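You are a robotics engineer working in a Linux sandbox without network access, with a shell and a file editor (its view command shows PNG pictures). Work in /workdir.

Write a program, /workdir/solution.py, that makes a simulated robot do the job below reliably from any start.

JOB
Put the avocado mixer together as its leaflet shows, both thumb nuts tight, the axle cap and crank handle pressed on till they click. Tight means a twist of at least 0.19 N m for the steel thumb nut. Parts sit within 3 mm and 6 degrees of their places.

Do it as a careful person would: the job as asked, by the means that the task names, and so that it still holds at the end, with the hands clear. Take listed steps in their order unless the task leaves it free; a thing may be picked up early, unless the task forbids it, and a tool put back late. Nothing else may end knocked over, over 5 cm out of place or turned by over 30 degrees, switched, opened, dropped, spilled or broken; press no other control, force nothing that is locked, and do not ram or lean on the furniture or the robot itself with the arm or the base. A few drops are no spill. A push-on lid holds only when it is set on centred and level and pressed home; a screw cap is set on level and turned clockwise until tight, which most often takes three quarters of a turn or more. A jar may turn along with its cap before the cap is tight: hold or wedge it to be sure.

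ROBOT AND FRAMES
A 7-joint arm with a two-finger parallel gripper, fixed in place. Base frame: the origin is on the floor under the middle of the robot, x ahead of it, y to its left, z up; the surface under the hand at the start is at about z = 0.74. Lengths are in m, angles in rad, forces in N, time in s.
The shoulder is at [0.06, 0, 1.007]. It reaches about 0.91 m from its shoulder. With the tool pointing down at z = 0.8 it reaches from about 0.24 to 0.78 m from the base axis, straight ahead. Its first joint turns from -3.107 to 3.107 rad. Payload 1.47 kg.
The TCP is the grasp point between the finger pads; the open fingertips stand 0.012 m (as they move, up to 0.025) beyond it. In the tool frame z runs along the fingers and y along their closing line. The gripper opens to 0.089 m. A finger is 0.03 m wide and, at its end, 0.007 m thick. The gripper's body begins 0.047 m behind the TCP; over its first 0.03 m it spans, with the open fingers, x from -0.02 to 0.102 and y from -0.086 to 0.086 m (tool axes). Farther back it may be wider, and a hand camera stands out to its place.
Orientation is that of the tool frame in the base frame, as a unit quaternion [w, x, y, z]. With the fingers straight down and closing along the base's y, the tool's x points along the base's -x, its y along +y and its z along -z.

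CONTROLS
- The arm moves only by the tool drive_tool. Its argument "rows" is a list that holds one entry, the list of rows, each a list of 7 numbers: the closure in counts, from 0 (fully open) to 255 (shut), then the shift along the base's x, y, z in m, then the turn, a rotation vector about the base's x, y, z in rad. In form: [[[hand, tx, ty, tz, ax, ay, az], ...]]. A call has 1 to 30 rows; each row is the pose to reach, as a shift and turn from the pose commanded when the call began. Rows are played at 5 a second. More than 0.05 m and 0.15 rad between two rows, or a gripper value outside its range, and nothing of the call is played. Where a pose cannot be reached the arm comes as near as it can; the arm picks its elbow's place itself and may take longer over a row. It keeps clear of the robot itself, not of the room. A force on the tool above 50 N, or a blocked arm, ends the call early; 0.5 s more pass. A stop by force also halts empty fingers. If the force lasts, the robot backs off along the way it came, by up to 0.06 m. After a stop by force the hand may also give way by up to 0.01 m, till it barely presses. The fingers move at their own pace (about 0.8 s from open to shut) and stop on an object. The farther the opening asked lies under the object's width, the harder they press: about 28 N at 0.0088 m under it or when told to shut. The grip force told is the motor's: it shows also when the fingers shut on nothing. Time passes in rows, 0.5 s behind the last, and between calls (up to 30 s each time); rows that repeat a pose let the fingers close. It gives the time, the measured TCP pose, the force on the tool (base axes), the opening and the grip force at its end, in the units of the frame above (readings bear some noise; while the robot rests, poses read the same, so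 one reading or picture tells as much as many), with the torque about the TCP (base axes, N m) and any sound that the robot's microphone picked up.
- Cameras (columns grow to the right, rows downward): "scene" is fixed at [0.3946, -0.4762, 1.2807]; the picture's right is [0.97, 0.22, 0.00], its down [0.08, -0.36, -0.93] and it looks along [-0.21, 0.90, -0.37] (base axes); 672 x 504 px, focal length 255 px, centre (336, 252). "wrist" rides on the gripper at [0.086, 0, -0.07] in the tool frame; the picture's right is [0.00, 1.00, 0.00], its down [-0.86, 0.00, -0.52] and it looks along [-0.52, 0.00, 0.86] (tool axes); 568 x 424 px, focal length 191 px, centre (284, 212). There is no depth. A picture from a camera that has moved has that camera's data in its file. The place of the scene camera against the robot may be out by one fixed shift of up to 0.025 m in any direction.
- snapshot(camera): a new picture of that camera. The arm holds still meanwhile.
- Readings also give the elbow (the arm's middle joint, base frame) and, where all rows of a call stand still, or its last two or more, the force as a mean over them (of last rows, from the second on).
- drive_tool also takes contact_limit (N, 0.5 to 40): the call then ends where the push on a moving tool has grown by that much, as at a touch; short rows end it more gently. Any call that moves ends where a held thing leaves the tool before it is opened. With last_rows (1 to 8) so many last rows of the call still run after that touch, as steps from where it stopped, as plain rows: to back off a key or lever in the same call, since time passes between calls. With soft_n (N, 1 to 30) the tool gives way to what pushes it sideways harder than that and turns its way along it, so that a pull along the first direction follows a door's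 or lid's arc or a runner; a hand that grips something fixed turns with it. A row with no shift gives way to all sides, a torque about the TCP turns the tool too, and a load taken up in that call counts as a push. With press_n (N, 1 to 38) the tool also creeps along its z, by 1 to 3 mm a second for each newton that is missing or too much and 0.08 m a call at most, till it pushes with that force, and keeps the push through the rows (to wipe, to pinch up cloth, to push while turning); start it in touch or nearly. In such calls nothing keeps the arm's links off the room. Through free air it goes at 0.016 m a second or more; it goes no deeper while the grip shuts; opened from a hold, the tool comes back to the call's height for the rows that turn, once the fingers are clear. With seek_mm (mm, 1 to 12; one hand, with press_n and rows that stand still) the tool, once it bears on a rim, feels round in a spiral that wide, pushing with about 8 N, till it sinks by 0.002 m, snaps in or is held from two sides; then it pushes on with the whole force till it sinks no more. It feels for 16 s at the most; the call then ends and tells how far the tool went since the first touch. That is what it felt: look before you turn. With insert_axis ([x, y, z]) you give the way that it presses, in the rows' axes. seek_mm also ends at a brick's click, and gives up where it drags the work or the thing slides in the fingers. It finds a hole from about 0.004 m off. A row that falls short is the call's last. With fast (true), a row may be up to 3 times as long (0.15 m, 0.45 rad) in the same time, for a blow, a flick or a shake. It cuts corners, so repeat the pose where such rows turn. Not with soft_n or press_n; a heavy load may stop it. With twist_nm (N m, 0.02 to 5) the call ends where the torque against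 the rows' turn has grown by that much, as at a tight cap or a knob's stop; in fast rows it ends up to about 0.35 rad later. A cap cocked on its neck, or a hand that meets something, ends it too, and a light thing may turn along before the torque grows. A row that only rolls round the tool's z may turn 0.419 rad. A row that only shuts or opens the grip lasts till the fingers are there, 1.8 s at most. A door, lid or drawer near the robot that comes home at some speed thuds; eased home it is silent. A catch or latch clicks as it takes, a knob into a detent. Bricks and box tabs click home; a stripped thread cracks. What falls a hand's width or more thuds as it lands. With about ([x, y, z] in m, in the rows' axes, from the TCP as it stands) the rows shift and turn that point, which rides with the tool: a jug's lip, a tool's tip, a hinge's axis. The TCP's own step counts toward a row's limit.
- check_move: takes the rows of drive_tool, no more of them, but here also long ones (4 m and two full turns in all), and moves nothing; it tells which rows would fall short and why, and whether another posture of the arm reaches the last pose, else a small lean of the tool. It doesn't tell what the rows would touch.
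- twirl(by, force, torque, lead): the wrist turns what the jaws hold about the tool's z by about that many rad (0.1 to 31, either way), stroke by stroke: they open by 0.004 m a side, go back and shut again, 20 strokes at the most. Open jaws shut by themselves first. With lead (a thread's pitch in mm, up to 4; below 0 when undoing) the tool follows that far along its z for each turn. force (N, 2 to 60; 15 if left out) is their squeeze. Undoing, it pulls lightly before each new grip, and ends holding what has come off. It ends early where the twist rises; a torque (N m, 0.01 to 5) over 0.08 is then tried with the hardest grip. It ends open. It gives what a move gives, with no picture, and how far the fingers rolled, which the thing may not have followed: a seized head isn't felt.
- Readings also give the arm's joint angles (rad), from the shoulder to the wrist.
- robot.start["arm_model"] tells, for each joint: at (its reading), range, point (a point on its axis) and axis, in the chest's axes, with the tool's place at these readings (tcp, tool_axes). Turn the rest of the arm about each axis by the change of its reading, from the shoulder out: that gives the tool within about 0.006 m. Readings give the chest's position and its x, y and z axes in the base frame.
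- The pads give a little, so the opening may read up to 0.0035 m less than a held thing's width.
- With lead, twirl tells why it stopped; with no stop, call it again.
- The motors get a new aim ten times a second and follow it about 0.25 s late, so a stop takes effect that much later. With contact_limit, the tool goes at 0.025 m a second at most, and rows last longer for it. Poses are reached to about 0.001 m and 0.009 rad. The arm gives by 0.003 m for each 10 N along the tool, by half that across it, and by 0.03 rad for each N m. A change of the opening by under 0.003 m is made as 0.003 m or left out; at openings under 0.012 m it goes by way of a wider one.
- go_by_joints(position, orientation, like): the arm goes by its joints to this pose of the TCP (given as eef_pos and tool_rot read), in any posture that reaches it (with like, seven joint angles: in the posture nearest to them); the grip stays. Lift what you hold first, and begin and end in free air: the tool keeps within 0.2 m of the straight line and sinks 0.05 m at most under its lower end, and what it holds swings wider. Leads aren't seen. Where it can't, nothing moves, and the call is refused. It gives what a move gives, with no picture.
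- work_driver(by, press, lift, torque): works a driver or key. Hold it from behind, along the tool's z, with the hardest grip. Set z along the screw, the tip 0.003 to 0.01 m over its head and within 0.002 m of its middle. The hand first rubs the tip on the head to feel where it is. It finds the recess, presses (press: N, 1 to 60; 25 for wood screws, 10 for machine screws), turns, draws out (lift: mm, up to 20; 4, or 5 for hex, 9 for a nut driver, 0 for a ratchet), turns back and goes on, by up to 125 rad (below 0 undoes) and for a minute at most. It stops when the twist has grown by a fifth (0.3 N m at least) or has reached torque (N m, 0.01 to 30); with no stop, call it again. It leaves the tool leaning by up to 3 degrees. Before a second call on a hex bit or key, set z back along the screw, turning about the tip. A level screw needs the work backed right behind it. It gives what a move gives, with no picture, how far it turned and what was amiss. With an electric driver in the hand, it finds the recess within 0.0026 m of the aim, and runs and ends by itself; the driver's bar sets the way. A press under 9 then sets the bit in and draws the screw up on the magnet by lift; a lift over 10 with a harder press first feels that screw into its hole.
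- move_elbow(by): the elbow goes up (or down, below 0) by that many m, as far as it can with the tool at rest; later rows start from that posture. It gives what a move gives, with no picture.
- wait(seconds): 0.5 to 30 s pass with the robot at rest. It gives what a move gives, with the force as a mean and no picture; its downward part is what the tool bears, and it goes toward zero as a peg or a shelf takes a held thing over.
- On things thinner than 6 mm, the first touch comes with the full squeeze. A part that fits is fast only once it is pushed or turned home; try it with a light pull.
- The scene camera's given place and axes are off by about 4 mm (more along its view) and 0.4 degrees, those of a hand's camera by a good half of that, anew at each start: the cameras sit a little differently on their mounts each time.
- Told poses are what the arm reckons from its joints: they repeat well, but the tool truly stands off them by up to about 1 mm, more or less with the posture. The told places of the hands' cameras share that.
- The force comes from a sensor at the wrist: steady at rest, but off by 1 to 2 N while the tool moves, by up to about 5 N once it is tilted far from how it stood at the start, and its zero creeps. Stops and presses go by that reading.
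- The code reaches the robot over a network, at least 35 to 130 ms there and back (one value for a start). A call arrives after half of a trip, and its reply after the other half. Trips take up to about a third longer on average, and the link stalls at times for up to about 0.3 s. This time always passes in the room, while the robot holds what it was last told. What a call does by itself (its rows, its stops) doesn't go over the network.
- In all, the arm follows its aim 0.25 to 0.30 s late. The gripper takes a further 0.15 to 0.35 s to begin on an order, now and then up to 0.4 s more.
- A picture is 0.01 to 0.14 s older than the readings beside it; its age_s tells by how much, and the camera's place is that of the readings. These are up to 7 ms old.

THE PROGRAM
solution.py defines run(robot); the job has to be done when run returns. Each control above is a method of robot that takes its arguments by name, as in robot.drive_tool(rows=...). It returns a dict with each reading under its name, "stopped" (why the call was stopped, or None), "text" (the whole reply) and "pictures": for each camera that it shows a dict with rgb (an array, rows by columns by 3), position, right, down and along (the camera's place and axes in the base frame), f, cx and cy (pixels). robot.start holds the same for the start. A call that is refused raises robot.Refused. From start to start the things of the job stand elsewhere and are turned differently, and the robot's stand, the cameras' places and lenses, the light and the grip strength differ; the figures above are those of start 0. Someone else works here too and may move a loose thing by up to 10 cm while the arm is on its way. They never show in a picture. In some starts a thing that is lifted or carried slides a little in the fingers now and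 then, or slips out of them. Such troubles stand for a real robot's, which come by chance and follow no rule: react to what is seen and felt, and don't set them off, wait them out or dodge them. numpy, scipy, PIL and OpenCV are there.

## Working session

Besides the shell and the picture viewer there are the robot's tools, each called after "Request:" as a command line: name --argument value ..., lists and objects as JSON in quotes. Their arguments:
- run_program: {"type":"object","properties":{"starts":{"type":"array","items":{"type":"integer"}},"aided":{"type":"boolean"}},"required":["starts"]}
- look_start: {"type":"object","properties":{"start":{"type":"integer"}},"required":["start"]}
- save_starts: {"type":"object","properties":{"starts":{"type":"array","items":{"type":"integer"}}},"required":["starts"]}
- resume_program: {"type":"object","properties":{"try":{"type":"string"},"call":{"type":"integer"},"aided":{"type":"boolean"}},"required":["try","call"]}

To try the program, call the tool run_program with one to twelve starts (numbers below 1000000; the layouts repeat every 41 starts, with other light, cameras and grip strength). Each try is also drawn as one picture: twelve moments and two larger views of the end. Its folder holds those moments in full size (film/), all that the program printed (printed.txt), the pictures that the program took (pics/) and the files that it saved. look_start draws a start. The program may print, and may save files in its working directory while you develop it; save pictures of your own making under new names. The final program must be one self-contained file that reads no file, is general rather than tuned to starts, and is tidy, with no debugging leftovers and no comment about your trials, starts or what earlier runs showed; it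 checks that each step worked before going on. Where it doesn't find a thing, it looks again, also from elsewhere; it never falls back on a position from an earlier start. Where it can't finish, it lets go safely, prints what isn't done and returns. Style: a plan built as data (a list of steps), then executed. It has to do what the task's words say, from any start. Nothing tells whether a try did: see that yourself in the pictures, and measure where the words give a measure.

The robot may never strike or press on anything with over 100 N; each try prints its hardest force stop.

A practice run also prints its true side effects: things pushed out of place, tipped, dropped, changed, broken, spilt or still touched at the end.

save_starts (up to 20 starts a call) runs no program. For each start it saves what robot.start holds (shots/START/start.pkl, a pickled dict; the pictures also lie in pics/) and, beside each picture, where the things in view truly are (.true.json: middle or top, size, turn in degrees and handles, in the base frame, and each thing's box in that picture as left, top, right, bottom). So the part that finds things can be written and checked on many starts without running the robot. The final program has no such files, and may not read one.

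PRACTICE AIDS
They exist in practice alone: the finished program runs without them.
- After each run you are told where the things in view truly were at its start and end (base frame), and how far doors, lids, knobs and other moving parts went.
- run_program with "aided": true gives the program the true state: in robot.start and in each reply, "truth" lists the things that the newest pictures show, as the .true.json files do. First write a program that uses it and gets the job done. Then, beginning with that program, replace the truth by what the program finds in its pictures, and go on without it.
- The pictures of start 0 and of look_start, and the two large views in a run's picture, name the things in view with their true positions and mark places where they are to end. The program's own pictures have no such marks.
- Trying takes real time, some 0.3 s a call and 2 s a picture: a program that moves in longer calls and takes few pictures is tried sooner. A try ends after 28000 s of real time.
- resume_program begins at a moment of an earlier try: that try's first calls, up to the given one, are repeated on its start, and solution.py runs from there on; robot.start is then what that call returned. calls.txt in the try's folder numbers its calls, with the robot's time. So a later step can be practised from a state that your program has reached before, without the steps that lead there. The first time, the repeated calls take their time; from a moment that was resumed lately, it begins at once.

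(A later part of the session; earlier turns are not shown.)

```bash
cd /workdir/dev; cat src/10_base.py src/25_parts.py src/90_plan.py
```

```text
"""Assembles the avocado mixer as its leaflet shows, guided by the hand camera and the wrist's force sensor."""
import functools
import itertools
from dataclasses import dataclass, field

import cv2
import numpy as np
from scipy.spatial.transform import Rotation

MM = 0.001
DEG = np.pi / 180
TABLE = 0.74
SHOULDER = np.array([0.06, 0.0, 1.007])
EX, EY, UP = np.eye(3)


# ---------------------------------------------------------------- geometry

def turn(vector):
    return cv2.Rodrigues(np.asarray(vector, float))[0]


def turn_vector(matrix):
    return Rotation.from_matrix(matrix).as_rotvec()


def unit(vector):
    return vector / max(np.linalg.norm(vector), 1e-12)


def wrap(angle, period=2 * np.pi):
    return (angle + period / 2) % period - period / 2


def heading(angle):
    return np.array([np.cos(angle), np.sin(angle), 0.0])


def bearing(vector):
    return float(np.arctan2(vector[1], vector[0]))


def azimuth(point):
    return bearing(point - SHOULDER)


def radius(point):
    return float(np.hypot(*(point - SHOULDER)[:2]))


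def flat(vector):
    return np.array([vector[0], vector[1], 0.0])


def at_height(point, z):
    return np.array([point[0], point[1], z])


def turn_between(a, b):
    """The smallest rotation that takes direction a to direction b."""
    axis = np.cross(a, b)
    if np.linalg.norm(axis) < 1e-9:
        axis = np.cross(a, EX if abs(a[0]) < 0.9 else EY) * 1e-9
    return turn(unit(axis) * np.arctan2(np.linalg.norm(axis), a @ b))


class Pose:
    """A place p and an orientation R."""

    def __init__(self, p=(0, 0, 0), R=None):
        self.p = np.array(p, float)
        self.R = np.eye(3) if R is None else np.array(R, float)

    def __matmul__(self, other):
        return Pose(self.p + self.R @ other.p, self.R @ other.R)

    def __call__(self, points):
        return np.asarray(points, float) @ self.R.T + self.p

    def inverse(self):
        return Pose(-self.p @ self.R, self.R.T)

    def shifted(self, shift):
        return Pose(self.p + shift, self.R)

    def at(self, z):
        return Pose(at_height(self.p, z), self.R)

    def turned(self, vector, pivot=None):
        rotation = turn(vector)
        pivot = self.p if pivot is None else pivot
        return Pose(pivot + rotation @ (self.p - pivot), rotation @ self.R)

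    def towards(self, other, share):
        return Pose(self.p + share * (other.p - self.p), turn(share * turn_vector(other.R @ self.R.T)) @ self.R)

    def angle_to(self, other):
        return float(np.linalg.norm(turn_vector(other.R @ self.R.T)))

    @property
    def axis(self):
        return self.R[:, 2]

    @property
    def yaw(self):
        return bearing(self.R[:, 0])

    @property
    def tilt(self):
        return float(np.arccos(np.clip(self.R[2, 2], -1, 1)))


def upright(point, yaw=0.0):
    return Pose(point, turn(UP * yaw))


def pointing_down(point, yaw, pitch=0.0):
    """A tool pose with the camera's side towards yaw; a positive pitch raises the camera."""
    side = heading(yaw)
    return Pose(point, np.array([side, np.cross(-UP, side), -UP]).T @ turn(EY * pitch))




# ---------------------------------------------------------------- the parts (sizes in mm, origin under the middle)

POST = 100
RACK = 15
ALL_ROUND, FLATS = tuple(range(0, 360, 15)), tuple(range(0, 360, 60))
GUIDES = ("paddle", "gear deck", "short axle", "crank axle", "crank arm")
ON_TABLE = (3, 3, 0.001, 0.001, 0.001, 1.5)
ROUND, HEX, HALF, FULL = 0.0, 60 * DEG, 180 * DEG, 360 * DEG


@dataclass
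class Grip:
    """Where the pads meet a part: along a line through the point at, from one z to another, and so far apart.
    closings lists the directions (deg) in which they may close. wall is the slope (deg) of a thin wall that they pinch.
    All this holds in the part's axes, turned by the (roll, pitch) in deg of frame."""
    span: tuple
    width: float
    closings: tuple = ALL_ROUND
    at: tuple = (0, 0)
    wall: float = 0
    frame: tuple = (0, 0)


@dataclass(eq=False)
class Part:
    """A thing on the table.

    period: the turn after which it looks the same.
    grips: how it is held for fitting; spare: other grips, to set it upright.
    rests: the (roll, pitch) in deg at which it can lie; unless it comes in a holder, it is picked up from the first.
    levels: the heights besides the table's at which it can lie.
    bulk: the room that it takes, where that is more than its shape shows.
    home: the holder in which it comes, and its place there.
    seat: its place on the stand, once it is there.
    fit: how well its edges agreed with the pictures when it was last measured.
    absent: spots where it was looked for in vain; failed: tool poses in which it was grasped in vain."""
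    name: str
    colour: str
    shape: Shape
    period: float
    grips: tuple = ()
    rests: tuple = ((0, 0),)
    spare: tuple = ()
    levels: tuple = (10,)
    bulk: Shape = None
    home: tuple = None
    pose: Pose = None
    seat: Pose = None
    handled: bool = False
    fit: float = 0.0
    last_seen: np.ndarray = None
    absent: list = field(default_factory=list)
    failed: list = field(default_factory=list)

    def __post_init__(self):
        self.bulk = self.bulk or self.shape

    @property
    def middle(self):
        return self.pose(self.shape.middle)

    @property
    def top(self):
        return self.pose(self.shape.peak)


def stand_shape():
    posts = [lathe((7, 14.4), (7, 112), (4, 112), (4, 180), (2.8, 182), x=x, weight=0.5) for x in (-POST, POST)]
    return Shape(box(-115.3, 115.3, -59.5, 59.5, 0, 14.4) + posts[0] + posts[1], [circle(39.3, 14.4)], 3)


def bar_shape(half_width, height, holes):
    return Shape(box(-114, 114, -half_width, half_width, 0, height), [circle(r, height, x) for x, r in holes], 2)


def bored(blocks, outline, size):
    """A shape with a hole through it along z."""
    return Shape(blocks, [outline(size, 0), outline(size, blocks[-1].high[0, 2] / MM)], 1)


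def wheel(r, z0, z1):
    return lathe((r, z0), (r, z1), weight=0.3)


def leaning(*pitches):
    return tuple((0, pitch) for pitch in pitches)


def by_ends(length):
    """The grip on the two ends of a round part that lies on its side."""
    return Grip((-4, 8), length, (0, 180), (length / 2, 0), frame=(0, -90))


def make_parts():
    sides, ends = (90, 270), (0, 180)
    board = Shape(box(-100, 100, -62, 62, 0, 10), spacing=3)
    pins = [box(x - r, x + r, y - r, y + r, 10, 28)[0]
            for x, y, r in ((58, 33, 3), (-80, -31, 3), (14, -29, 3), (72, -29, 3), (-36, -34, 8), (-32, 27, 3))]
    bowl = Shape(lathe((39, 0), (56, 38), (58, 76)), [circle(55.1, 76)], 3)
    rim = [Grip((53, 76), 4.5, (angle, angle + 180), 54.3 * heading(angle * DEG)[:2], 3) for angle in ALL_ROUND]
    paddle = Shape(lathe((8.2, 0), (8.2, 58), (4.8, 58), (4.8, 118)) + box(-46, 46, -2.6, 2.6, 46, 50.5)
                   + box(-32, 32, -2.6, 2.6, 1, 5, weight=0.5)
                   + hex_bar(8.66, 118, 137) + hex_bar(8.66, 137, 140, 5.5))
    guard = Shape(lathe((13, 0), (13, 23)), [circle(6.1, 23), circle(6.1, 0), circle(60, 8)])
    deck = bar_shape(22, 12, [(-POST, 4.4), (0, 8.3), (32, 4.2), (64, 4.2), (POST, 4.4)])
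    plate = bar_shape(17, 6, [(-POST, 4.4), (32, 4.6), (64, 5.5), (POST, 4.4)])
    bushing = bored(lathe((8, 0), (8, 10), (11, 10), (11, 18)), circle, 5.1)
    short_axle = Shape(lathe((3, 0), (4, 1), (4, 52), (3, 53)), [], 1)
    crank_axle = Shape(lathe((4, 0), (4, 10)) + hex_bar(8.66, 10, 80) + lathe((3, 80), (3, 90), (2.2, 91)), [], 1)
    small = bored(wheel(10.3, 0, 8) + lathe((8, 8), (8, 21)), hexagon, 9.1)
    double = bored(lathe((8, 0), (8, 8)) + wheel(22.3, 8, 16) + wheel(10.3, 16, 26) + lathe((8, 26), (8, 36.5)), circle, 4.1)
    drive = bored(lathe((8, 0), (8, 18)) + wheel(22.3, 18, 26) + lathe((8, 26), (8, 36.5)), hexagon, 9.1)
    sleeve = bored(lathe((8.5, 0), (8.5, 38)), circle, 5.06)
    nut = bored(lathe((8.9, 0), (8.9, 4.5), (13, 4.5), (13, 13.3)), circle, 4.1)
    crank = Shape(lathe((10, 0), (10, 26)) + box(5, 61.4, -7.4, 7.4, 18.5, 25.3)
                  + lathe((3.9, 25.3), (3.9, 40.5), (2.9, 42), x=52, weight=0.5), [hexagon(9, 26), hexagon(9, 0)], 1)
    handle = Shape(lathe((9.9, 0), (12.8, 34), (8.7, 40)), [circle(4.1, 0)], 1)
    cap = Shape(lathe((9, 0), (9, 12.7), (7.15, 15.4)), [circle(3.1, 0)], 1)
    parts = [
        Part("stand", "green", stand_shape(), HALF, levels=()),
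        Part("peg board", "wood", board, HALF, levels=(), bulk=Shape(board.blocks + pins)),
        Part("gear deck", "green", deck, FULL, [Grip((2, 12), 44, sides, (x, 0)) for x in (0, -35, 35)], levels=(RACK,)),
        Part("top plate", "steel", plate, FULL, [Grip((-2, 6), 34, sides, (x, 0)) for x in (0, -35)], levels=(RACK,)),
        Part("bowl", "cream", bowl, ROUND, rim, levels=()),
        Part("splash guard", "green", guard, ROUND, [Grip((10.5, 23), 26)],
             bulk=Shape(guard.blocks + lathe((60, 0), (60, 9)))),
        Part("axle block", "wood", Shape(box(-42, 42, -18, 18, 0, 15), spacing=2), HALF, levels=()),
        Part("paddle", "steel", paddle, HALF, [Grip((120, 137), 8.66, FLATS)], ((92, 0), (0, 0)),
             home=("peg board", (-32, 27, 10))),
        Part("crank axle", "steel", crank_axle, HEX, [Grip((60, 80), 8.66, FLATS)], leaning(90),
             home=("axle block", (24, 0, 6))),
        Part("short axle", "steel", short_axle, ROUND, [Grip((33, 52), 8)], leaning(90),
             home=("axle block", (-24, 0, 6))),
        Part("double gear", "yellow", double, ROUND, [Grip((27.5, 36.5), 16)], leaning(0, 31, 50, 123, 180),
             [Grip((8, 16), 44.6)]),
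        Part("drive gear", "blue", drive, HEX, [Grip((27.5, 36.5), 16)], leaning(0, 30, 53, 143, 180),
             [Grip((18, 26), 44.6)]),
        Part("crank arm", "black", crank, FULL, [Grip((8, 26), 20, sides)],
             ((0, 19), (0, 0), (90, 0), (-90, 0), (180, -17)),
             [Grip((16, 26), 71.4, ends, (25.7, 0)), Grip((-6, 6), 6.8, sides, (28, -21.9), frame=(-90, 0))]),
        Part("handle", "brown", handle, ROUND, [Grip((25, 37), 25.6)], leaning(0, 85, 180), [by_ends(40)]),
        Part("cap", "red", cap, ROUND, [Grip((2.5, 12.7), 18)], leaning(0, 90, 180), [by_ends(15.4)]),
        Part("small gear", "red", small, HEX, [Grip((10, 21), 16)], leaning(0, 95, 180), [Grip((0, 8), 20.6), by_ends(21)]),
        Part("bushing", "yellow", bushing, ROUND, [Grip((11.5, 18), 22)], leaning(0, 85, 180), [Grip((10, 18), 22), by_ends(18)]),
        Part("first sleeve", "black", sleeve, ROUND, [Grip((22, 38), 17)], leaning(0, 90), [by_ends(38)]),
        Part("second sleeve", "black", sleeve, ROUND, [Grip((22, 38), 17)], leaning(0, 90), [by_ends(38)]),
        Part("first nut", "steel", nut, ROUND, [Grip((3.5, 13.3), 26)], leaning(0, 90, 180), [by_ends(13.3)]),
        Part("second nut", "steel", nut, ROUND, [Grip((3.5, 13.3), 26)], leaning(0, 90, 180), [by_ends(13.3)]),
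    ]
    return {part.name: part for part in parts}


# ---------------------------------------------------------------- the leaflet

PLAN = [
    Step("bowl", "stand", (0, 0, 10), 4),
    Step("paddle", "stand", (0, 0, 14), 22),
    Step("splash guard", "paddle", (0, 0, 66), 74),
    Step("gear deck", "stand", (0, 0, 112), 70),
    Step("bushing", "paddle", (0, 0, 100), 40, finish="press_in", short=7.5),
    Step("short axle", "gear deck", (32, 0, 2), 10),
    Step("crank axle", "gear deck", (64, 0, 1.5), 10),
    Step("small gear", "paddle", (0, 0, 118), 22, keyed=True),
    Step("double gear", "short axle", (0, 0, 10), 43),
    Step("drive gear", "crank axle", (0, 0, 10.5), 81, keyed=True),
    Step("first sleeve", "stand", (-POST, 0, 124), 58),
    Step("second sleeve", "stand", (POST, 0, 124), 58),
    Step("top plate", "stand", (0, 0, 162), 43),
    Step("first nut", "stand", (-POST, 0, 168), 14, finish="screw_on", short=7),
    Step("second nut", "stand", (POST, 0, 168), 14, finish="screw_on", short=7),
    Step("crank arm", "crank axle", (0, 0, 54.5), 37, yaw=180, keyed=True),
    Step("handle", "crank arm", (52, 0, 25.5), 16.5, finish="click_on", short=6),
    Step("cap", "crank axle", (0, 0, 80.5), 10.5, finish="click_on", short=4),
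]
TRIES = 5


def attempt(fitter, action, *arguments):
    """Tries an action a few times, freeing the hand after each trouble. Returns the last trouble, or None."""
    for _ in range(TRIES):
        try:
            return action(*arguments)
        except (Trouble, fitter.arm.robot.Refused) as error:
            trouble = error
            log("  TROUBLE", error)  #D
        for _ in range(2):
            try:
                fitter.recover()
                break
            except (Trouble, fitter.arm.robot.Refused):
                log("  TROUBLE in recover")  #D
                continue
    return trouble


def run(robot):
    fitter = Fitter(robot)
    left = list(PLAN)
    trouble = None if dev_resume(fitter, left) else attempt(fitter, fitter.prepare)  #D
    trouble = attempt(fitter, fitter.prepare)  #F
    while left and not trouble:
        dev_step(fitter, left)  #D
        trouble = attempt(fitter, fitter.fit, left[0])
        if not trouble:
            left.pop(0)
    attempt(fitter, fitter.withdraw)
    dev_end(fitter)  #D
    if left:
        print(f"Stopped at the {left[0].part}: {trouble}. Not fitted: {', '.join(step.part for step in left)}.")
    else:
        print("The mixer is put together.")
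```

```bash
cd /workdir/dev; cat src/80_skills.py
```

```text
# ---------------------------------------------------------------- doing the steps

SEATED = 1.5 * MM
THREAD = 1.1 * MM
SNUG, TIGHT = 0.11, 0.23
TWISTS = [(angle * DEG, np.zeros(3)) for angle in (7, -7, 14, -14, 21, -21, 28, -28, 0)]
HOPS = [(0, shift) for shift in (*circle(1.4, 0, count=6), *circle(2.8, 0, count=10), np.zeros(3))]


@dataclass
class Step:
    """A part goes straight down to a place (mm) on another. It first meets that part entry mm above the place.
    yaw: its turn (deg) on the stand; keyed: it has to match the hexagon that it goes on.
    finish: the Fitter's method that brings it home, from up to short mm above its place."""
    part: str
    onto: str
    place: tuple
    entry: float
    yaw: float = 0
    keyed: bool = False
    finish: str = None
    short: float = 0


class Fitter:
    """Carries out the steps."""

    def __init__(self, robot):
        self.arm, self.bench = Arm(robot), Bench()
        self.pilot, self.planner = Pilot(self.arm, self.bench), Planner(self.bench)
        self.eye = Eye(self.pilot)
        self.clicks = self.spin = 0

    def prepare(self):
        """Finds everything and brings the stand within reach, with its crank end to the robot."""
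        arm, eye, stand = self.arm, self.eye, self.bench.stand
        arm.move(arm.aim.at(max(arm.aim.p[2], SURVEY_HEIGHT)))
        arm.unwind(1.0)
        eye.find_stand()
        eye.take_stock()
        eye.calibrate()
        eye.inspect(reach=8 * MM)
        self.draw_near()
        if abs(wrap(stand.pose.yaw - azimuth(stand.pose.p) + 150 * DEG)) > 90 * DEG:
            stand.pose = stand.pose.turned(UP * HALF)

    def draw_near(self):
        for _ in range(9):
            pulls = plan_pulls(self.bench) if overreach(self.bench.stand.pose) > 15 * MM else []
            log("pulls", "%.0f" % (overreach(self.bench.stand.pose) / MM), [(side, round(angle / DEG)) for side, angle in pulls])  #D
            if not (pulls and self.drag(pulls)):
                return

    def drag(self, pulls):
        """Makes the first few pulls at the stand. Returns whether a post could be held for them."""
        arm, stand, (side, first) = self.arm, self.bench.stand, pulls[0]
        shifts = [PULL * heading(angle) for _, angle in
                  itertools.takewhile(lambda pull: pull[0] == side and abs(wrap(pull[1] - first)) < 70 * DEG, pulls[:4])]
        tool = pulling_pose(self.bench, side, sum(shifts))
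        if not tool:
            return False
        arm.order_opening(30 * MM)
        self.pilot.go_over(tool)
        if self.pilot.descend(tool, 5):
            arm.set_opening(0)
            zero, start = arm.rest(), arm.here.p
            path = [tool.shifted(shift) for shift in np.cumsum(shifts, 0)]
            arm.touch(path[-1], 20, path[:-1])
            log("   dragged", arm.force.round(1), arm.reply["ft_torque"], arm.stop[:40], "w %.1f" % (arm.opening / MM))  #D
            arm.push(0, zero)
            log("   DRAG", side, stand.pose.p[:2].round(4), "%.1f" % (stand.pose.yaw / DEG), (arm.here.p - start)[:2].round(4), "tool %.0f" % (lean_of(tool)[1] / DEG))  #D
            for _ in range(4):
                self.bench.move_stand(trailed(stand.pose, side, flat(arm.here.p - start) / 4))
            arm.set_opening(30 * MM)
        arm.lift(0.065)
        self.eye.inspect(reach=20 * MM)
        log("   DRAGGED", stand.pose.p[:2].round(4), "%.1f" % (stand.pose.yaw / DEG))  #D
        return True

    def pick(self, part, grasp):
        arm, pilot, tool = self.arm, self.pilot, part.pose @ grasp.tool
        arm.order_opening(grasp.opened)
        pilot.go_over(tool)
        if not self.eye.still_there(part):
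            raise Trouble("it has been moved")
        part.failed.append(tool)
        if not pilot.descend(tool, 5) and np.linalg.norm(arm.here.p - tool.p) > 2.5 * MM:
            raise Trouble("the fingers met something on their way down")
        miss = (tool.p - arm.here.p) @ tool.R * (1, 0, 1)
        arm.set_opening(0)
        log("   picked w %.1f" % (arm.opening / MM), (miss / MM).round(1), arm.force.round(1))  #D
        if not max(grasp.width - 4 * MM, 2 * MM) < arm.opening < grasp.width + 3 * MM:
            arm.set_opening(grasp.opened)
            raise Trouble("the fingers did not close on it as they should")
        pilot.carry(part, grasp, grasp.tool.inverse().shifted(miss))
        part.pose, part.handled = None, True
        if not arm.lift(0.028):
            raise Trouble("it does not come up")
        part.failed.pop()

    def let_go(self, opening):
        """Opens the fingers, and notes the part where it was."""
        part = self.pilot.part
        part.pose = self.arm.here @ self.pilot.hold
        part.last_seen = part.middle
        self.pilot.carry(None)
        self.arm.set_opening(opening)

    def put_down(self, tool):
        """Sets the part in the fingers on the table, with the tool in that pose or higher."""
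        grasp = self.pilot.grasp
        self.pilot.go_over(tool)
        self.pilot.descend(tool.shifted(-UP * 0.7 * MM), 4)
        self.let_go(grasp.opened)
        self.arm.lift(0.03)

    def fetch(self, part, step):
        """Picks a part up for its step, first setting it upright or nearer if need be. Returns the turn that it will have on its seat."""
        for moves in range(5):
            self.eye.locate(part)
            seat = self.seat_for(step)[0]
            plan = self.planner.to_seat(part, seat, step.entry * MM, MILD)
            if not plan and (part.home or (moves and part.pose.tilt < 25 * DEG)):
                plan = self.planner.to_seat(part, seat, step.entry * MM, STEEP)
            detour = None if plan or part.home else self.planner.to_table(part)
            plan = plan or detour or self.planner.to_seat(part, seat, step.entry * MM, STEEP)
            if not plan:
                break
            grasp, tool = plan
            self.pick(part, grasp)
            if not detour:
                return wrap((tool @ grasp.tool.inverse()).yaw - seat.yaw)
            self.put_down(tool)
        raise Trouble("there is no way to take it to its place")

    def seat_for(self, step, spin=0.0):
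        """A part's pose on its seat, and how far to the side of that its way down begins."""
        stand, onto, place = self.bench.stand, self.bench.parts[step.onto], np.array(step.place) * MM
        point = at_height(onto.pose(place), stand.pose((onto.seat or Pose())(place))[2])
        yaw = stand.pose.yaw + step.yaw * DEG
        yaw += wrap(onto.pose.yaw - yaw, HEX) if step.keyed else 0
        return upright(point, yaw + spin), flat(onto.pose.axis) * step.entry * MM

    def bring(self, step):
        """Takes the part in the fingers over its seat and lowers it. Returns how high it is left, or None if it met nothing."""
        pilot, eye = self.pilot, self.eye
        for look in range(2):
            seat, lead = self.seat_for(step, self.spin)
            pilot.go_over((seat @ pilot.hold.inverse()).shifted(lead + UP * (step.entry + 6) * MM))
            if eye.stand_stayed(eye.check_hold()) or look:
                break
            eye.inspect()
        return self.lower(step, seat @ pilot.hold.inverse(), lead)

    def lower(self, step, goal, lead):
        arm, entry, enough = self.arm, step.entry * MM, SEATED + step.short * MM

        def gap():
            return arm.here.p[2] - goal.p[2]

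        def misses(pose, via=()):
            return arm.touch(pose.at(goal.p[2] - 9 * MM), 6, via) and (arm.force - zero)[2] < 2.5

        self.pilot.descend(goal.shifted(lead + UP * (entry + 5 * MM)), 6)
        zero = arm.rest()
        missed = misses(goal, [goal.shifted(lead + UP * max(entry - 3 * MM, 0))])
        remedies = [TWISTS] * step.keyed + [HOPS, None]
        for _ in range(12):
            log("   gap %.1f" % (gap() / MM), ((arm.here.p - goal.p)[:2] / MM).round(1), (arm.force - zero).round(1), "clicks", arm.clicks)  #D
            if missed or gap() < enough:
                break
            before = gap()
            for _ in range(2):
                arm.push(10, zero)
            if before - gap() < 0.8 * MM:
                if not remedies:
                    break
                self.probe(remedies.pop(0), zero)
            missed = gap() > enough and misses(arm.aim)
        if np.linalg.norm(arm.force - zero) > 3:
            arm.push(1, zero)
        return None if missed else gap()

    def probe(self, offsets, zero):
        """Sets the part down anew at these (turn, shift) offsets till it drops in. Without any, the arm feels round by itself."""
        arm = self.arm
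        if not offsets:
            return self.seek(zero)
        arm.push(0, zero)
        start, axis = arm.aim, (arm.here @ self.pilot.hold).p
        for angle, shift in offsets:
            tried = start.turned(UP * angle, axis).shifted(shift)
            if reachable(tried):
                arm.play(through([arm.aim, arm.aim.at(start.p[2] + 2 * MM), tried.shifted(UP * 2 * MM)]))
                arm.touch(tried.shifted(-UP * 8 * MM), 6)
                log("   twist", round(angle / DEG), (shift[:2] / MM).round(1), "%.1f" % ((arm.here.p[2] - start.p[2]) / MM))  #D
                if arm.here.p[2] < start.p[2] - 2.5 * MM:
                    return

    def seek(self, zero):
        self.arm.push(3, zero)
        self.arm.play([self.arm.aim] * 5, press_n=10, seek_mm=4, insert_axis=[0, 0, -1])
        log("   seek", self.arm.stop[:70])  #D
        self.arm.push(3, zero)

    def press(self, part, opening, clicks=None):
        """Presses a part down with the fingertips till it is home or, if a count is given, clicks once more."""
        arm, home = self.arm, self.bench.stand.pose(part.seat(part.shape.peak))
        arm.lift(0.02)
        tool = self.planner.to_press(at_height(home, part.top[2]), opening)
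        if not tool:
            raise Trouble("there is no room to press it home")
        arm.set_opening(opening)
        self.pilot.go_over(tool)
        self.pilot.descend(tool.shifted(UP * 5 * MM), 6)
        zero, force, done = arm.rest(), 14, False
        arm.touch(tool.shifted(-UP * 15 * MM), 5)
        for _ in range(30):
            before = arm.here.p[2]
            arm.push(force, zero)
            gap = arm.here.p[2] - tool.p[2] + part.top[2] - home[2]
            log("   press", force, "gap %.1f" % (gap / MM), (arm.force - zero).round(1), "clicks", arm.clicks)  #D
            stalled = before - arm.here.p[2] < 0.4 * MM and (arm.force - zero)[2] > force - 4
            done = arm.clicks > clicks if clicks is not None else stalled and gap < 0.3 * MM
            if done or (stalled and force > 40):
                break
            force += 7 * stalled
        arm.push(0, zero)
        part.pose = self.bench.stand.pose @ part.seat
        return done

    def press_in(self, part):
        self.press(part, 13.5 * MM)

    def click_on(self, part):
        if self.arm.clicks == self.clicks and not self.press(part, 0, self.clicks):
            raise Trouble("it did not click")

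    def screw_on(self, nut):
        """Turns a nut down in strokes, each as long as there is room for, and tightens it."""
        arm, stroke = self.arm, self.planner.to_screw(nut)
        if not stroke:
            raise Trouble("there is no room to turn it")
        (start, angle), axis = stroke, self.bench.stand.pose(nut.seat.p)
        opened, swing = (nut.grips[0].width + 7) * MM, 0.35 if start.axis[2] < -0.999 else 0.14
        log("   stroke %.0f from %.0f lean %.0f" % (angle / DEG, wrist_turn(start) / DEG, 180 - start.tilt / DEG))  #D

        def strokes(first, last, step, sink=0.0):
            angles = np.linspace(first, last, int(np.ceil(abs(last - first) / step)) + 1)[1:]
            return [start.turned(-UP * a, axis).shifted(-UP * sink * (0.6 + a / FULL)) for a in angles]

        def grip():
            arm.set_opening(0)
            if arm.opening < 22 * MM:
                raise Trouble("it is not on its post")

        def go_back(gone):
            arm.set_opening(opened)
            arm.follow(line(arm.aim, start.turned(-UP * gone, axis)) + strokes(gone, 0, swing))

        def run_down():
            """A quick stroke. Returns whether the torque stopped it."""
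            grip()
            arm.play(strokes(0, angle, swing, THREAD), twist_nm=SNUG)
            gone, stopped = wrap(lean_of(start)[1] - lean_of(arm.aim)[1] - angle / 2) + angle / 2, "torque" in arm.stop
            log("   turn %.0f" % (gone / DEG), stopped, arm.torque[2], arm.force.round(1))  #D
            go_back(gone)
            return stopped

        def tighten():
            """A slow stroke, in which the fingers slip in the end. Returns the torque that the nut bore before that."""
            by, zero, torques = min(angle, 56 * DEG), arm.torque[2], []
            grip()
            for pose in strokes(0, by, 7 * DEG, THREAD):
                arm.play([pose])
                torques.append(arm.torque[2] - zero)
            log("   tighten", zero, np.round(torques, 2))  #D
            go_back(by)
            return max(torques[:-2])

        arm.lift(0.015)
        self.pilot.go_over(start)
        if not self.pilot.descend(start, 5):
            raise Trouble("the fingers met something beside it")
        zero = arm.rest()
        grip()
        centring = flat(arm.rest() - zero) / SIDE_STIFFNESS
        start, axis = start.shifted(centring), axis + centring
        for _ in range(int(9 * FULL / angle)):
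            if run_down() and any(tighten() > TIGHT for _ in range(2)):
                nut.pose = self.bench.stand.pose @ nut.seat
                return
        raise Trouble("it does not get tight")

    def place(self, part, step):
        """Takes a part to its seat and lets it go there; one that sticks is lifted off and tried again."""
        if self.pilot.part is not part:
            self.spin = self.fetch(part, step)
        for last in (False, False, True):
            self.clicks = self.arm.clicks
            gap = self.bring(step)
            if gap is not None and gap < max(SEATED + step.short * MM, last * (step.entry - 3) * MM):
                self.let_go(self.pilot.grasp.eased)
                part.seat = self.bench.stand.pose.inverse() @ upright(self.seat_for(step)[0].p, part.pose.yaw)
                return
            self.arm.lift((step.entry + 8) * MM - (gap or 0))
            self.eye.inspect(self.bench.stand.pose.inverse()(self.seat_for(step)[0].p)[0], 5 * MM)
        raise Trouble("it does not go on")

    def sits(self, part, seat, short=0.0):
        """Looks whether a part is on a seat, given in the stand's frame, and notes the outcome."""
        stand = self.bench.stand
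        views = self.eye.inspect(0.7 * seat.p[0])
        guide = part.seat and part.name in GUIDES and part.pose
        pose = upright(stand.pose(seat.p), (guide or stand.pose @ seat).yaw)
        part.seat = seat if self.eye.seated(part, pose, views, short) else None
        if part.seat:
            part.pose = guide or pose
        return bool(part.seat)

    def fit(self, step):
        """Does one step and checks it. A part that was lost over the stand may have fallen into place."""
        part, stand = self.bench.parts[step.part], self.bench.stand
        if not part.pose and part.last_seen is not None and self.bench.over_stand(part.last_seen):
            self.clicks = self.arm.clicks
            self.sits(part, stand.pose.inverse() @ self.seat_for(step)[0], step.short * MM)
        if step.part == "gear deck" and not (part.seat or self.pilot.part):
            self.draw_near()
        if not part.seat:
            self.place(part, step)
        if step.finish:
            getattr(self, step.finish)(part)
        self.arm.lift(0.025)
        if not self.sits(part, part.seat):
            raise Trouble("it does not sit in its place")

    def recover(self):
        """Frees the hand after a trouble: a part that is still held is set down on a bare spot."""
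        arm, pilot, part = self.arm, self.pilot, self.pilot.part
        if part and not arm.held_width:
            part.last_seen = (arm.here @ pilot.hold)(part.shape.middle)
            if np.linalg.norm(flat(part.last_seen - pilot.source(part.shape.middle))) < 0.02:
                part.pose = pilot.source
            pilot.carry(None)
        elif part:
            arm.lift(0.02)
            tool = self.planner.out_of_hand(part, pilot.grasp, arm.here.p)
            if tool:
                self.put_down(tool)
        arm.lift(0.02)

    def withdraw(self):
        """Takes the empty hand up and back from the mixer."""
        arm = self.arm
        if self.pilot.part:
            raise Trouble("a part is still in the fingers")
        outward = azimuth(arm.aim.p)
        self.pilot.go_over(pointing_down(at_height(SHOULDER + 0.38 * heading(outward), SURVEY_HEIGHT), outward), down=True)
```

```bash
cd /workdir/dev; cat src/60_eye.py src/55_pilot.py
```

```text
# ---------------------------------------------------------------- looking

CAMERA = np.array([0.086, 0.0, -0.07])
ANY_HAND = hand_skin(14 * MM, 50 * MM, FULL_OPENING)
SURVEY_HEIGHT = 1.04
SURVEY_RINGS = ((0.42, 90, (62, 34, 6, -22)), (0.63, -90, (-58, -36, -14, 8, 30)))


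def first_direction(views):
    """The azimuth at which the views show green things on the blue table."""
    chart = Chart(SHOULDER, 0.9, 0.01)
    green, table = (cv2.blur(chart.shares(views, colour, [TABLE + 0.01])[0], (size, size))
                    for colour, size in (("green", 15), ("table", 41)))
    return azimuth(chart.places().reshape(-1, 3)[np.argmax(green * table)])


class Eye:
    """Takes pictures with the hand camera and keeps the bench true to them."""

    def __init__(self, pilot):
        self.pilot, self.arm, self.bench = pilot, pilot.arm, pilot.bench
        self.correction = Pose()
        self.direction = first_direction([View(picture) for picture in self.arm.robot.start["pictures"].values()])
        self.overview = []

    def shoot(self, with_load=False):
        screens = [(hand_shape(self.arm.opening), self.arm.here)]
        if self.pilot.part and not with_load:
            screens.append((self.pilot.part.bulk, self.arm.here @ self.pilot.hold))
        return View(self.arm.robot.snapshot(camera="wrist")["pictures"]["wrist"], self.correction, screens)

    def raised(self, tool, relief):
        """The pose, raised till the hand is well clear at any opening."""
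        points = np.vstack([tool(self.pilot.loaded(ANY_HAND)), forearm_skin(tool)])
        return tool.shifted(UP * max(0, relief.depth(relief.wide, points) + 13 * MM))

    def viewpoint(self, point, yaw, beyond, height, relief):
        """A tool pose with the camera that high over a point and that far beyond it, or as near to that as can be."""
        for pitch, back in ((0, 0), (14, 0), (28, 0.035), (42, 0.08)):
            tool = pointing_down(np.zeros(3), yaw, pitch * DEG)
            tool = self.raised(tool.shifted(point + (beyond - back) * heading(yaw) + height * UP - tool(CAMERA)), relief)
            if stretch(tool) < ARM_REACH:
                break
        return within_reach(self.raised(within_reach(tool), relief))

    def shoot_from(self, tools):
        views = []
        for tool in tools:
            self.pilot.go_over(tool, down=True)
            views.append(self.shoot())
        return views

    def look_at(self, point, height=0.125):
        """Two views of a point, one from above and one aslant."""
        relief, outward = self.bench.relief(), azimuth(point)
        side = np.sign(wrap(lean_of(self.arm.aim)[1] - outward)) or 1
        return self.shoot_from(self.viewpoint(point, outward + way * 35 * DEG, beyond, height, relief)
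                               for way, beyond in ((side, 0.055), (-side, 0.0)))

    def look_round(self):
        """Views of the whole table."""
        relief = self.bench.relief()
        self.overview = self.shoot_from(
            within_reach(self.raised(pointing_down(at_height(SHOULDER + r * heading(az), SURVEY_HEIGHT), az + roll * DEG), relief))
            for r, roll, angles in SURVEY_RINGS for az in self.direction + np.array(angles) * DEG)
        self.bench.note_table(self.overview)

    def find_stand(self):
        stand = self.bench.stand
        for direction in (self.direction, 45 * DEG, -45 * DEG, 110 * DEG, -110 * DEG):
            self.direction = direction
            self.look_round()
            score, pose = self.bench.search(stand, self.overview, SHOULDER + 0.45 * heading(direction), 0.6)
            if score > 0.08:
                break
        else:
            raise Trouble("the stand is nowhere to be seen")
        if abs(wrap(azimuth(pose.p) - self.direction)) > 15 * DEG:
            self.direction = azimuth(pose.p)
            self.look_round()
        self.correction = calibrate([(stand.shape, pose, np.array([4, 4, 0.01, 0.01, 0.01, 2]))], best_views(self.overview, pose.p, 5))
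        self.apply_correction(self.overview)
        stand.pose = refine(stand.shape, upright(at_height(pose.p, TABLE), pose.yaw), best_views(self.overview, pose.p, 5), ON_TABLE)

    def apply_correction(self, views):
        for view in views:
            view.pose = view.told @ self.correction

    def take_stock(self):
        """Finds all loose things in the overview and maps the rest."""
        for part in self.bench.known(self.bench.stand):
            if not part.seat:
                part.pose = None
        self.bench.find_missing(self.overview, SHOULDER + 0.45 * heading(self.direction), 0.6)
        self.bench.note_ground(self.overview)

    def calibrate(self):
        """Finds the camera's offset by rolling the hand close over a bar."""
        bench, stand = self.bench, self.bench.stand
        for bar in (bench.parts["top plate"], bench.parts["gear deck"]):
            if bar.pose and radius(bar.middle) < 0.68:
                relief, outward = bench.relief(), azimuth(bar.middle)
                views = self.shoot_from(within_reach(self.raised(pointing_down(bar.middle + 0.06 * UP, outward + roll * DEG), relief))
                                        for roll in (-135, -45, 45, 135))
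                if self.examine(bar, views):
                    things = [(stand.shape, stand.pose, np.array(ON_TABLE)), (bar.shape, bar.pose, np.array([3, 3, 3, 2, 2, 2]))]
                    self.correction = calibrate(things, views + best_views(self.overview, stand.pose.p, 6))
                    return self.apply_correction(self.overview)

    def examine(self, part, views):
        """Measures a part where it is thought to be. Returns whether it is there."""
        bench, spot = self.bench, part.middle
        others = nearby(bench.screens(part), spot)
        if (part.home or bench.over_stand(spot)) and part.pose.tilt < 10 * DEG:
            levels = [part.pose.p[2]]
            turns = [part.pose.turned(UP * angle * DEG) for angle in (range(-6, 7, 3) if part.period == HALF else [0])]
            pose = slide(part.shape, turns, views, grid(12 * MM, 1 * MM), others)
        else:
            levels = TABLE + np.array([0, *part.levels]) * MM
            kept = settle(part, part.pose, views, others)
            score, pose = max(bench.search(part, views, spot, 0.025, spots=2), (likeness(part, kept, views, others), kept),
                              key=lambda entry: entry[0])
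            log("   search", part.name, "%.2f" % score, pose is kept)  #D
            if score < 0.2 or (score < 0.5 and self.mistaken(part, score, views)):
                return False
        part.pose = measure(part, pose, views, others, levels)
        part.fit = agreement(part.shape, part.pose, views, others)
        return part.fit > 0.27

    def mistaken(self, part, score, views):
        """Whether another loose part fits better where this one is thought to be; that one is then noted there."""
        spot, part.pose = part.middle, None
        for rival in self.bench.parts.values():
            if rival.colour == part.colour and rival.shape is not part.shape and rival.grips and not (rival.seat or rival.home):
                better, pose = self.bench.search(rival, views, spot, 0.015, spots=1)
                if better > 1.1 * score and np.linalg.norm(pose(rival.shape.middle) - spot) < 0.015:
                    rival.pose, rival.absent = pose, []
                    return True
        return False

    def relocate(self, part, views, centre, reach):
        """Looks for a part round a point; one that came in a holder is first sought by that."""
        bench = self.bench
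        part.pose = None
        if part.home and not part.handled:
            holder = bench.parts[part.home[0]]
            for guest in bench.guests(holder):
                guest.pose = None
            score, pose = bench.search(holder, views, centre, reach + 0.05)
            if score > 0.08:
                holder.pose = pose
                bench.fill_holder(holder, views)
        else:
            score, pose = bench.search(part, views, centre, reach)
            part.pose = pose if score > 0.06 else None

    def locate(self, part):
        """Finds the exact pose of a loose part, looking ever more widely if it isn't where it was."""
        for attempt in range(9):
            if attempt in (1, 2) and part.last_seen is not None:
                self.relocate(part, self.look_at(at_height(part.last_seen, TABLE), 0.17 + 0.06 * attempt), part.last_seen, 0.15 * attempt)
            elif attempt in (4, 7):
                part.absent, part.handled = [], part.handled or attempt == 7
                self.direction += (5 if attempt == 4 else -10) * DEG
                self.look_round()
                self.take_stock()
            elif attempt:
                self.relocate(part, self.overview, SHOULDER + 0.45 * heading(self.direction), 0.6)
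            if part.pose:
                spot = part.middle
                if self.examine(part, self.look_at(at_height(spot, part.pose(part.shape.corners)[:, 2].max()))):
                    part.absent, part.last_seen = [], part.middle
                    return
                log("   not at", part.name, spot.round(3), attempt)  #D
                part.pose, part.last_seen = None, spot if attempt == 0 else part.last_seen
                part.absent += [spot] if attempt else []
        raise Trouble("it is nowhere to be seen")

    def still_there(self, part):
        """Whether a new picture shows the part where it was measured."""
        views, others = [self.shoot()], nearby(self.bench.screens(part), part.middle)
        shifts = grid(8 * MM, 0.8 * MM)
        scores = agreement(part.shape, part.pose, views, others, shifts)
        close = scores[np.linalg.norm(shifts, axis=1) < 2.5 * MM].max()
        log("   there? %.2f of %.2f, fit %.2f" % (close, scores.max(), part.fit), (shifts[scores.argmax()] / MM).round(1))  #D
        return close > max(0.85 * scores.max(), 0.45 * part.fit)

    def check_hold(self):
        """Corrects the pose of the part in the fingers, if a picture shows that it has slid."""
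        pilot, tool, view = self.pilot, self.arm.here, self.shoot(with_load=True)
        shape, pivot, believed = pilot.part.shape, pilot.grasp.contact, tool @ pilot.hold

        def fit(option):
            return agreement(shape, option, [view], shifts=grid(1.5 * MM, 0.75 * MM)).max()

        kept = max(fit(believed.shifted(UP * rise * MM)) for rise in (-1, 0, 1))
        slid = [believed.shifted(UP * rise * MM) for rise in (*range(-15, -2), 3, 4, 5)]
        turned = [believed.turned(tool.R[:, 1] * sign * angle * DEG, believed(pivot)).shifted(UP * rise * MM)
                  for sign in (1, -1) for angle in (3, 4.5, 6, 8, 10, 13, 16, 20) for rise in (0, -6)]
        options = [(1.1 * kept, believed)] + [(fit(pose), pose) for pose in slid] + [(fit(pose) / 1.08, pose) for pose in turned]
        pose = max(options, key=lambda option: option[0])[1]
        if pilot.grasp.grip.wall:
            pose = refine(shape, pose, [view], (1, 2, 0.5, 2, 2, 0.3), pivot=pivot, axes=tool.R, reaches=(3, 2, 1.5, 1.5))
        log("   hold %.2f %.2f" % (kept, max(option[0] for option in options[1:])), ((pose(pivot) - believed(pivot)) @ tool.R / MM).round(1), (turn_vector(pose.R @ believed.R.T) @ tool.R / DEG).round(1))  #D
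        pilot.hold = tool.inverse() @ pose
        view.clear &= 1 - view.outline([(pilot.part.bulk, pose)])
        return view

    def stand_fit(self, pose, views):
        fitted = [(part.shape, pose @ part.seat) for part in self.bench.known() if part.seat]
        return agreement(self.bench.stand.shape, pose, views, fitted)

    def stand_stayed(self, view):
        stand = self.bench.stand
        scores = [self.stand_fit(stand.pose.shifted(shift), [view]) for shift in grid(1.5 * MM, 1.5 * MM)]
        log("   stand stayed? %.2f of %.2f" % (max(scores), stand.fit))  #D
        return max(scores) > 0.5 * stand.fit

    def track_stand(self, views, reach=3 * MM):
        """Measures the stand anew, and seeks it farther off if it isn't within reach of where it was."""
        bench, stand = self.bench, self.bench.stand
        fitted = [(part.shape, part.pose) for part in bench.known() if part.seat]
        turns = [stand.pose.turned(UP * angle) for angle in np.linspace(-1, 1, 2 * int(reach / (2 * MM)) + 1) * reach / 0.12]
        pose = refine(stand.shape, slide(stand.shape, turns, views, grid(reach, 1.5 * MM), fitted), views, ON_TABLE, fitted)
        if self.stand_fit(pose, views) < 0.7 * stand.fit:
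            found = matches(stand, views, stand.pose.p, 0.14, {TABLE: bench.searched}, [], 3)
            poses = [upright(at_height(other.p, TABLE), pose.yaw + wrap(other.yaw - pose.yaw, HALF)) for _, other in found]
            pose = max([pose] + [refine(stand.shape, other, views, ON_TABLE) for other in poses], key=lambda p: self.stand_fit(p, views))
        jump = np.linalg.norm(pose(stand.shape.corners) - stand.pose(stand.shape.corners), axis=1).max()
        bench.move_stand(pose if jump > 1.2 * MM or not stand.fit else stand.pose.towards(pose, 0.5))
        stand.fit = self.stand_fit(stand.pose, views)
        log("   stand jump %.1f fit %.2f" % (jump / MM, stand.fit))  #D

    def inspect(self, x=0.0, reach=3 * MM):
        """Looks at the stand, about x along it, and measures it and the parts on it that guide others."""
        bench, stand = self.bench, self.bench.stand
        top = max([TABLE + 0.12] + [part.top[2] for part in bench.known() if part.seat])
        views = self.look_at(at_height(stand.pose(EX * x), top), 0.13)
        self.track_stand(views, reach)
        for part in bench.known():
            if part.seat and part.name in GUIDES:
                start = upright(stand.pose(part.seat.p), part.pose.yaw)
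                spread = (0.7, 0.7, 0.7, 1, 1, 5) if part.name != "gear deck" else (0.7, 0.7, 0.7, 0.5, 0.2, 0.3)
                part.pose = refine(part.shape, start, views, spread, bench.screens(part), pivot=np.zeros(3), reaches=(3, 2, 1.5, 1.5))
        return views

    def seated(self, part, seat, views, short=0.0):
        """Whether the views show a part on its seat, or at most that much short of it. Otherwise it is noted where they show it."""
        others = nearby(self.bench.screens(part), seat.p)
        starts = [slide(part.shape, [seat], views, np.arange(*heights)[:, None] * MM * UP, others) for heights in ((-4, 3), (3, 80))]
        poses = [refine(part.shape, pose, views, (1.5, 1.5, 2, 2, 2, 4 if part.period else 0.01), others) for pose in starts]
        scores = [agreement(part.shape, pose, views, others) for pose in poses]
        best = int(scores[1] > 1.15 * scores[0])
        log("   seated? %.2f %.2f" % tuple(scores), *(((p.p - seat.p) / MM).round(1) for p in poses), "tilt %.1f" % (poses[best].tilt / DEG))  #D
        part.pose, part.fit = poses[best] if scores[best] > 0.22 else None, scores[best]
        off = poses[best].p - seat.p
        return bool(part.pose) and np.hypot(*off[:2]) < 3 * MM and off[2] < 2.5 * MM + short and part.pose.tilt < 5.5 * DEG


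class Pilot:
    """Takes the hand, and the part in it, over all that stands on the table."""

    def __init__(self, arm, bench):
        self.arm, self.bench = arm, bench
        self.part = self.grasp = self.hold = self.source = None

    def carry(self, part, grasp=None, hold=None):
        """Notes the part in the fingers, or None, with its grasp and its pose in the tool frame."""
        self.part, self.grasp, self.hold, self.source = part, grasp, hold, part and part.pose
        self.arm.held_width = self.arm.opening if part else 0

    def loaded(self, skin):
        return np.vstack([skin, self.hold(self.part.bulk.skin)]) if self.part else skin

    def route(self, goal):
        """The way round to a clear height over the goal, rising no higher and no sooner than the things between ask."""
        start, relief, skin = self.arm.aim, self.bench.relief(), self.loaded(hand_skin(self.arm.opening))
        track = [start, *arc(start, goal)]
        heights = np.array([pose.p[2] for pose in track])
        if self.part:
            heights[1:-1] = heights.min()
        elif np.linalg.norm(flat(goal.p - start.p)) > 0.15:
            heights = heights.clip(TABLE + 0.2)

        def poses():
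            return [within_reach(pose.at(z)) for pose, z in zip(track, heights)]

        for _ in range(2):
            clear = [pose.p[2] + relief.depth(relief.wide, np.vstack([pose(skin), forearm_skin(pose)])) + 12 * MM for pose in poses()]
            heights = np.max([heights, clear, clear[:1] + clear[:-1], clear[1:] + clear[-1:]], 0).clip(None, CEILING)
            heights = np.minimum(np.maximum.accumulate(heights), np.maximum.accumulate(heights[::-1])[::-1])
        return climb(start, heights[0]) + poses()[1:]

    def go_over(self, goal, down=False):
        """Goes to a clear height over the goal, or down to it."""
        def travel():
            way = self.route(goal)
            self.arm.move(*way, *([goal] + climb(goal, way[-1].p[2]))[-2::-1] * down)

        try:
            travel()
        except OutOfReach:
            log("   NOTE posture", np.round(self.arm.reply["joint angles"], 1))  #D
            self.arm.reset_posture()
            travel()
        self.arm.raise_elbow()

    def descend(self, goal, force):
        """Comes down on the goal until the push grows by that force. Returns whether it got there."""
        return self.arm.touch(goal, force, climb(goal, self.arm.aim.p[2])[::-1])
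```

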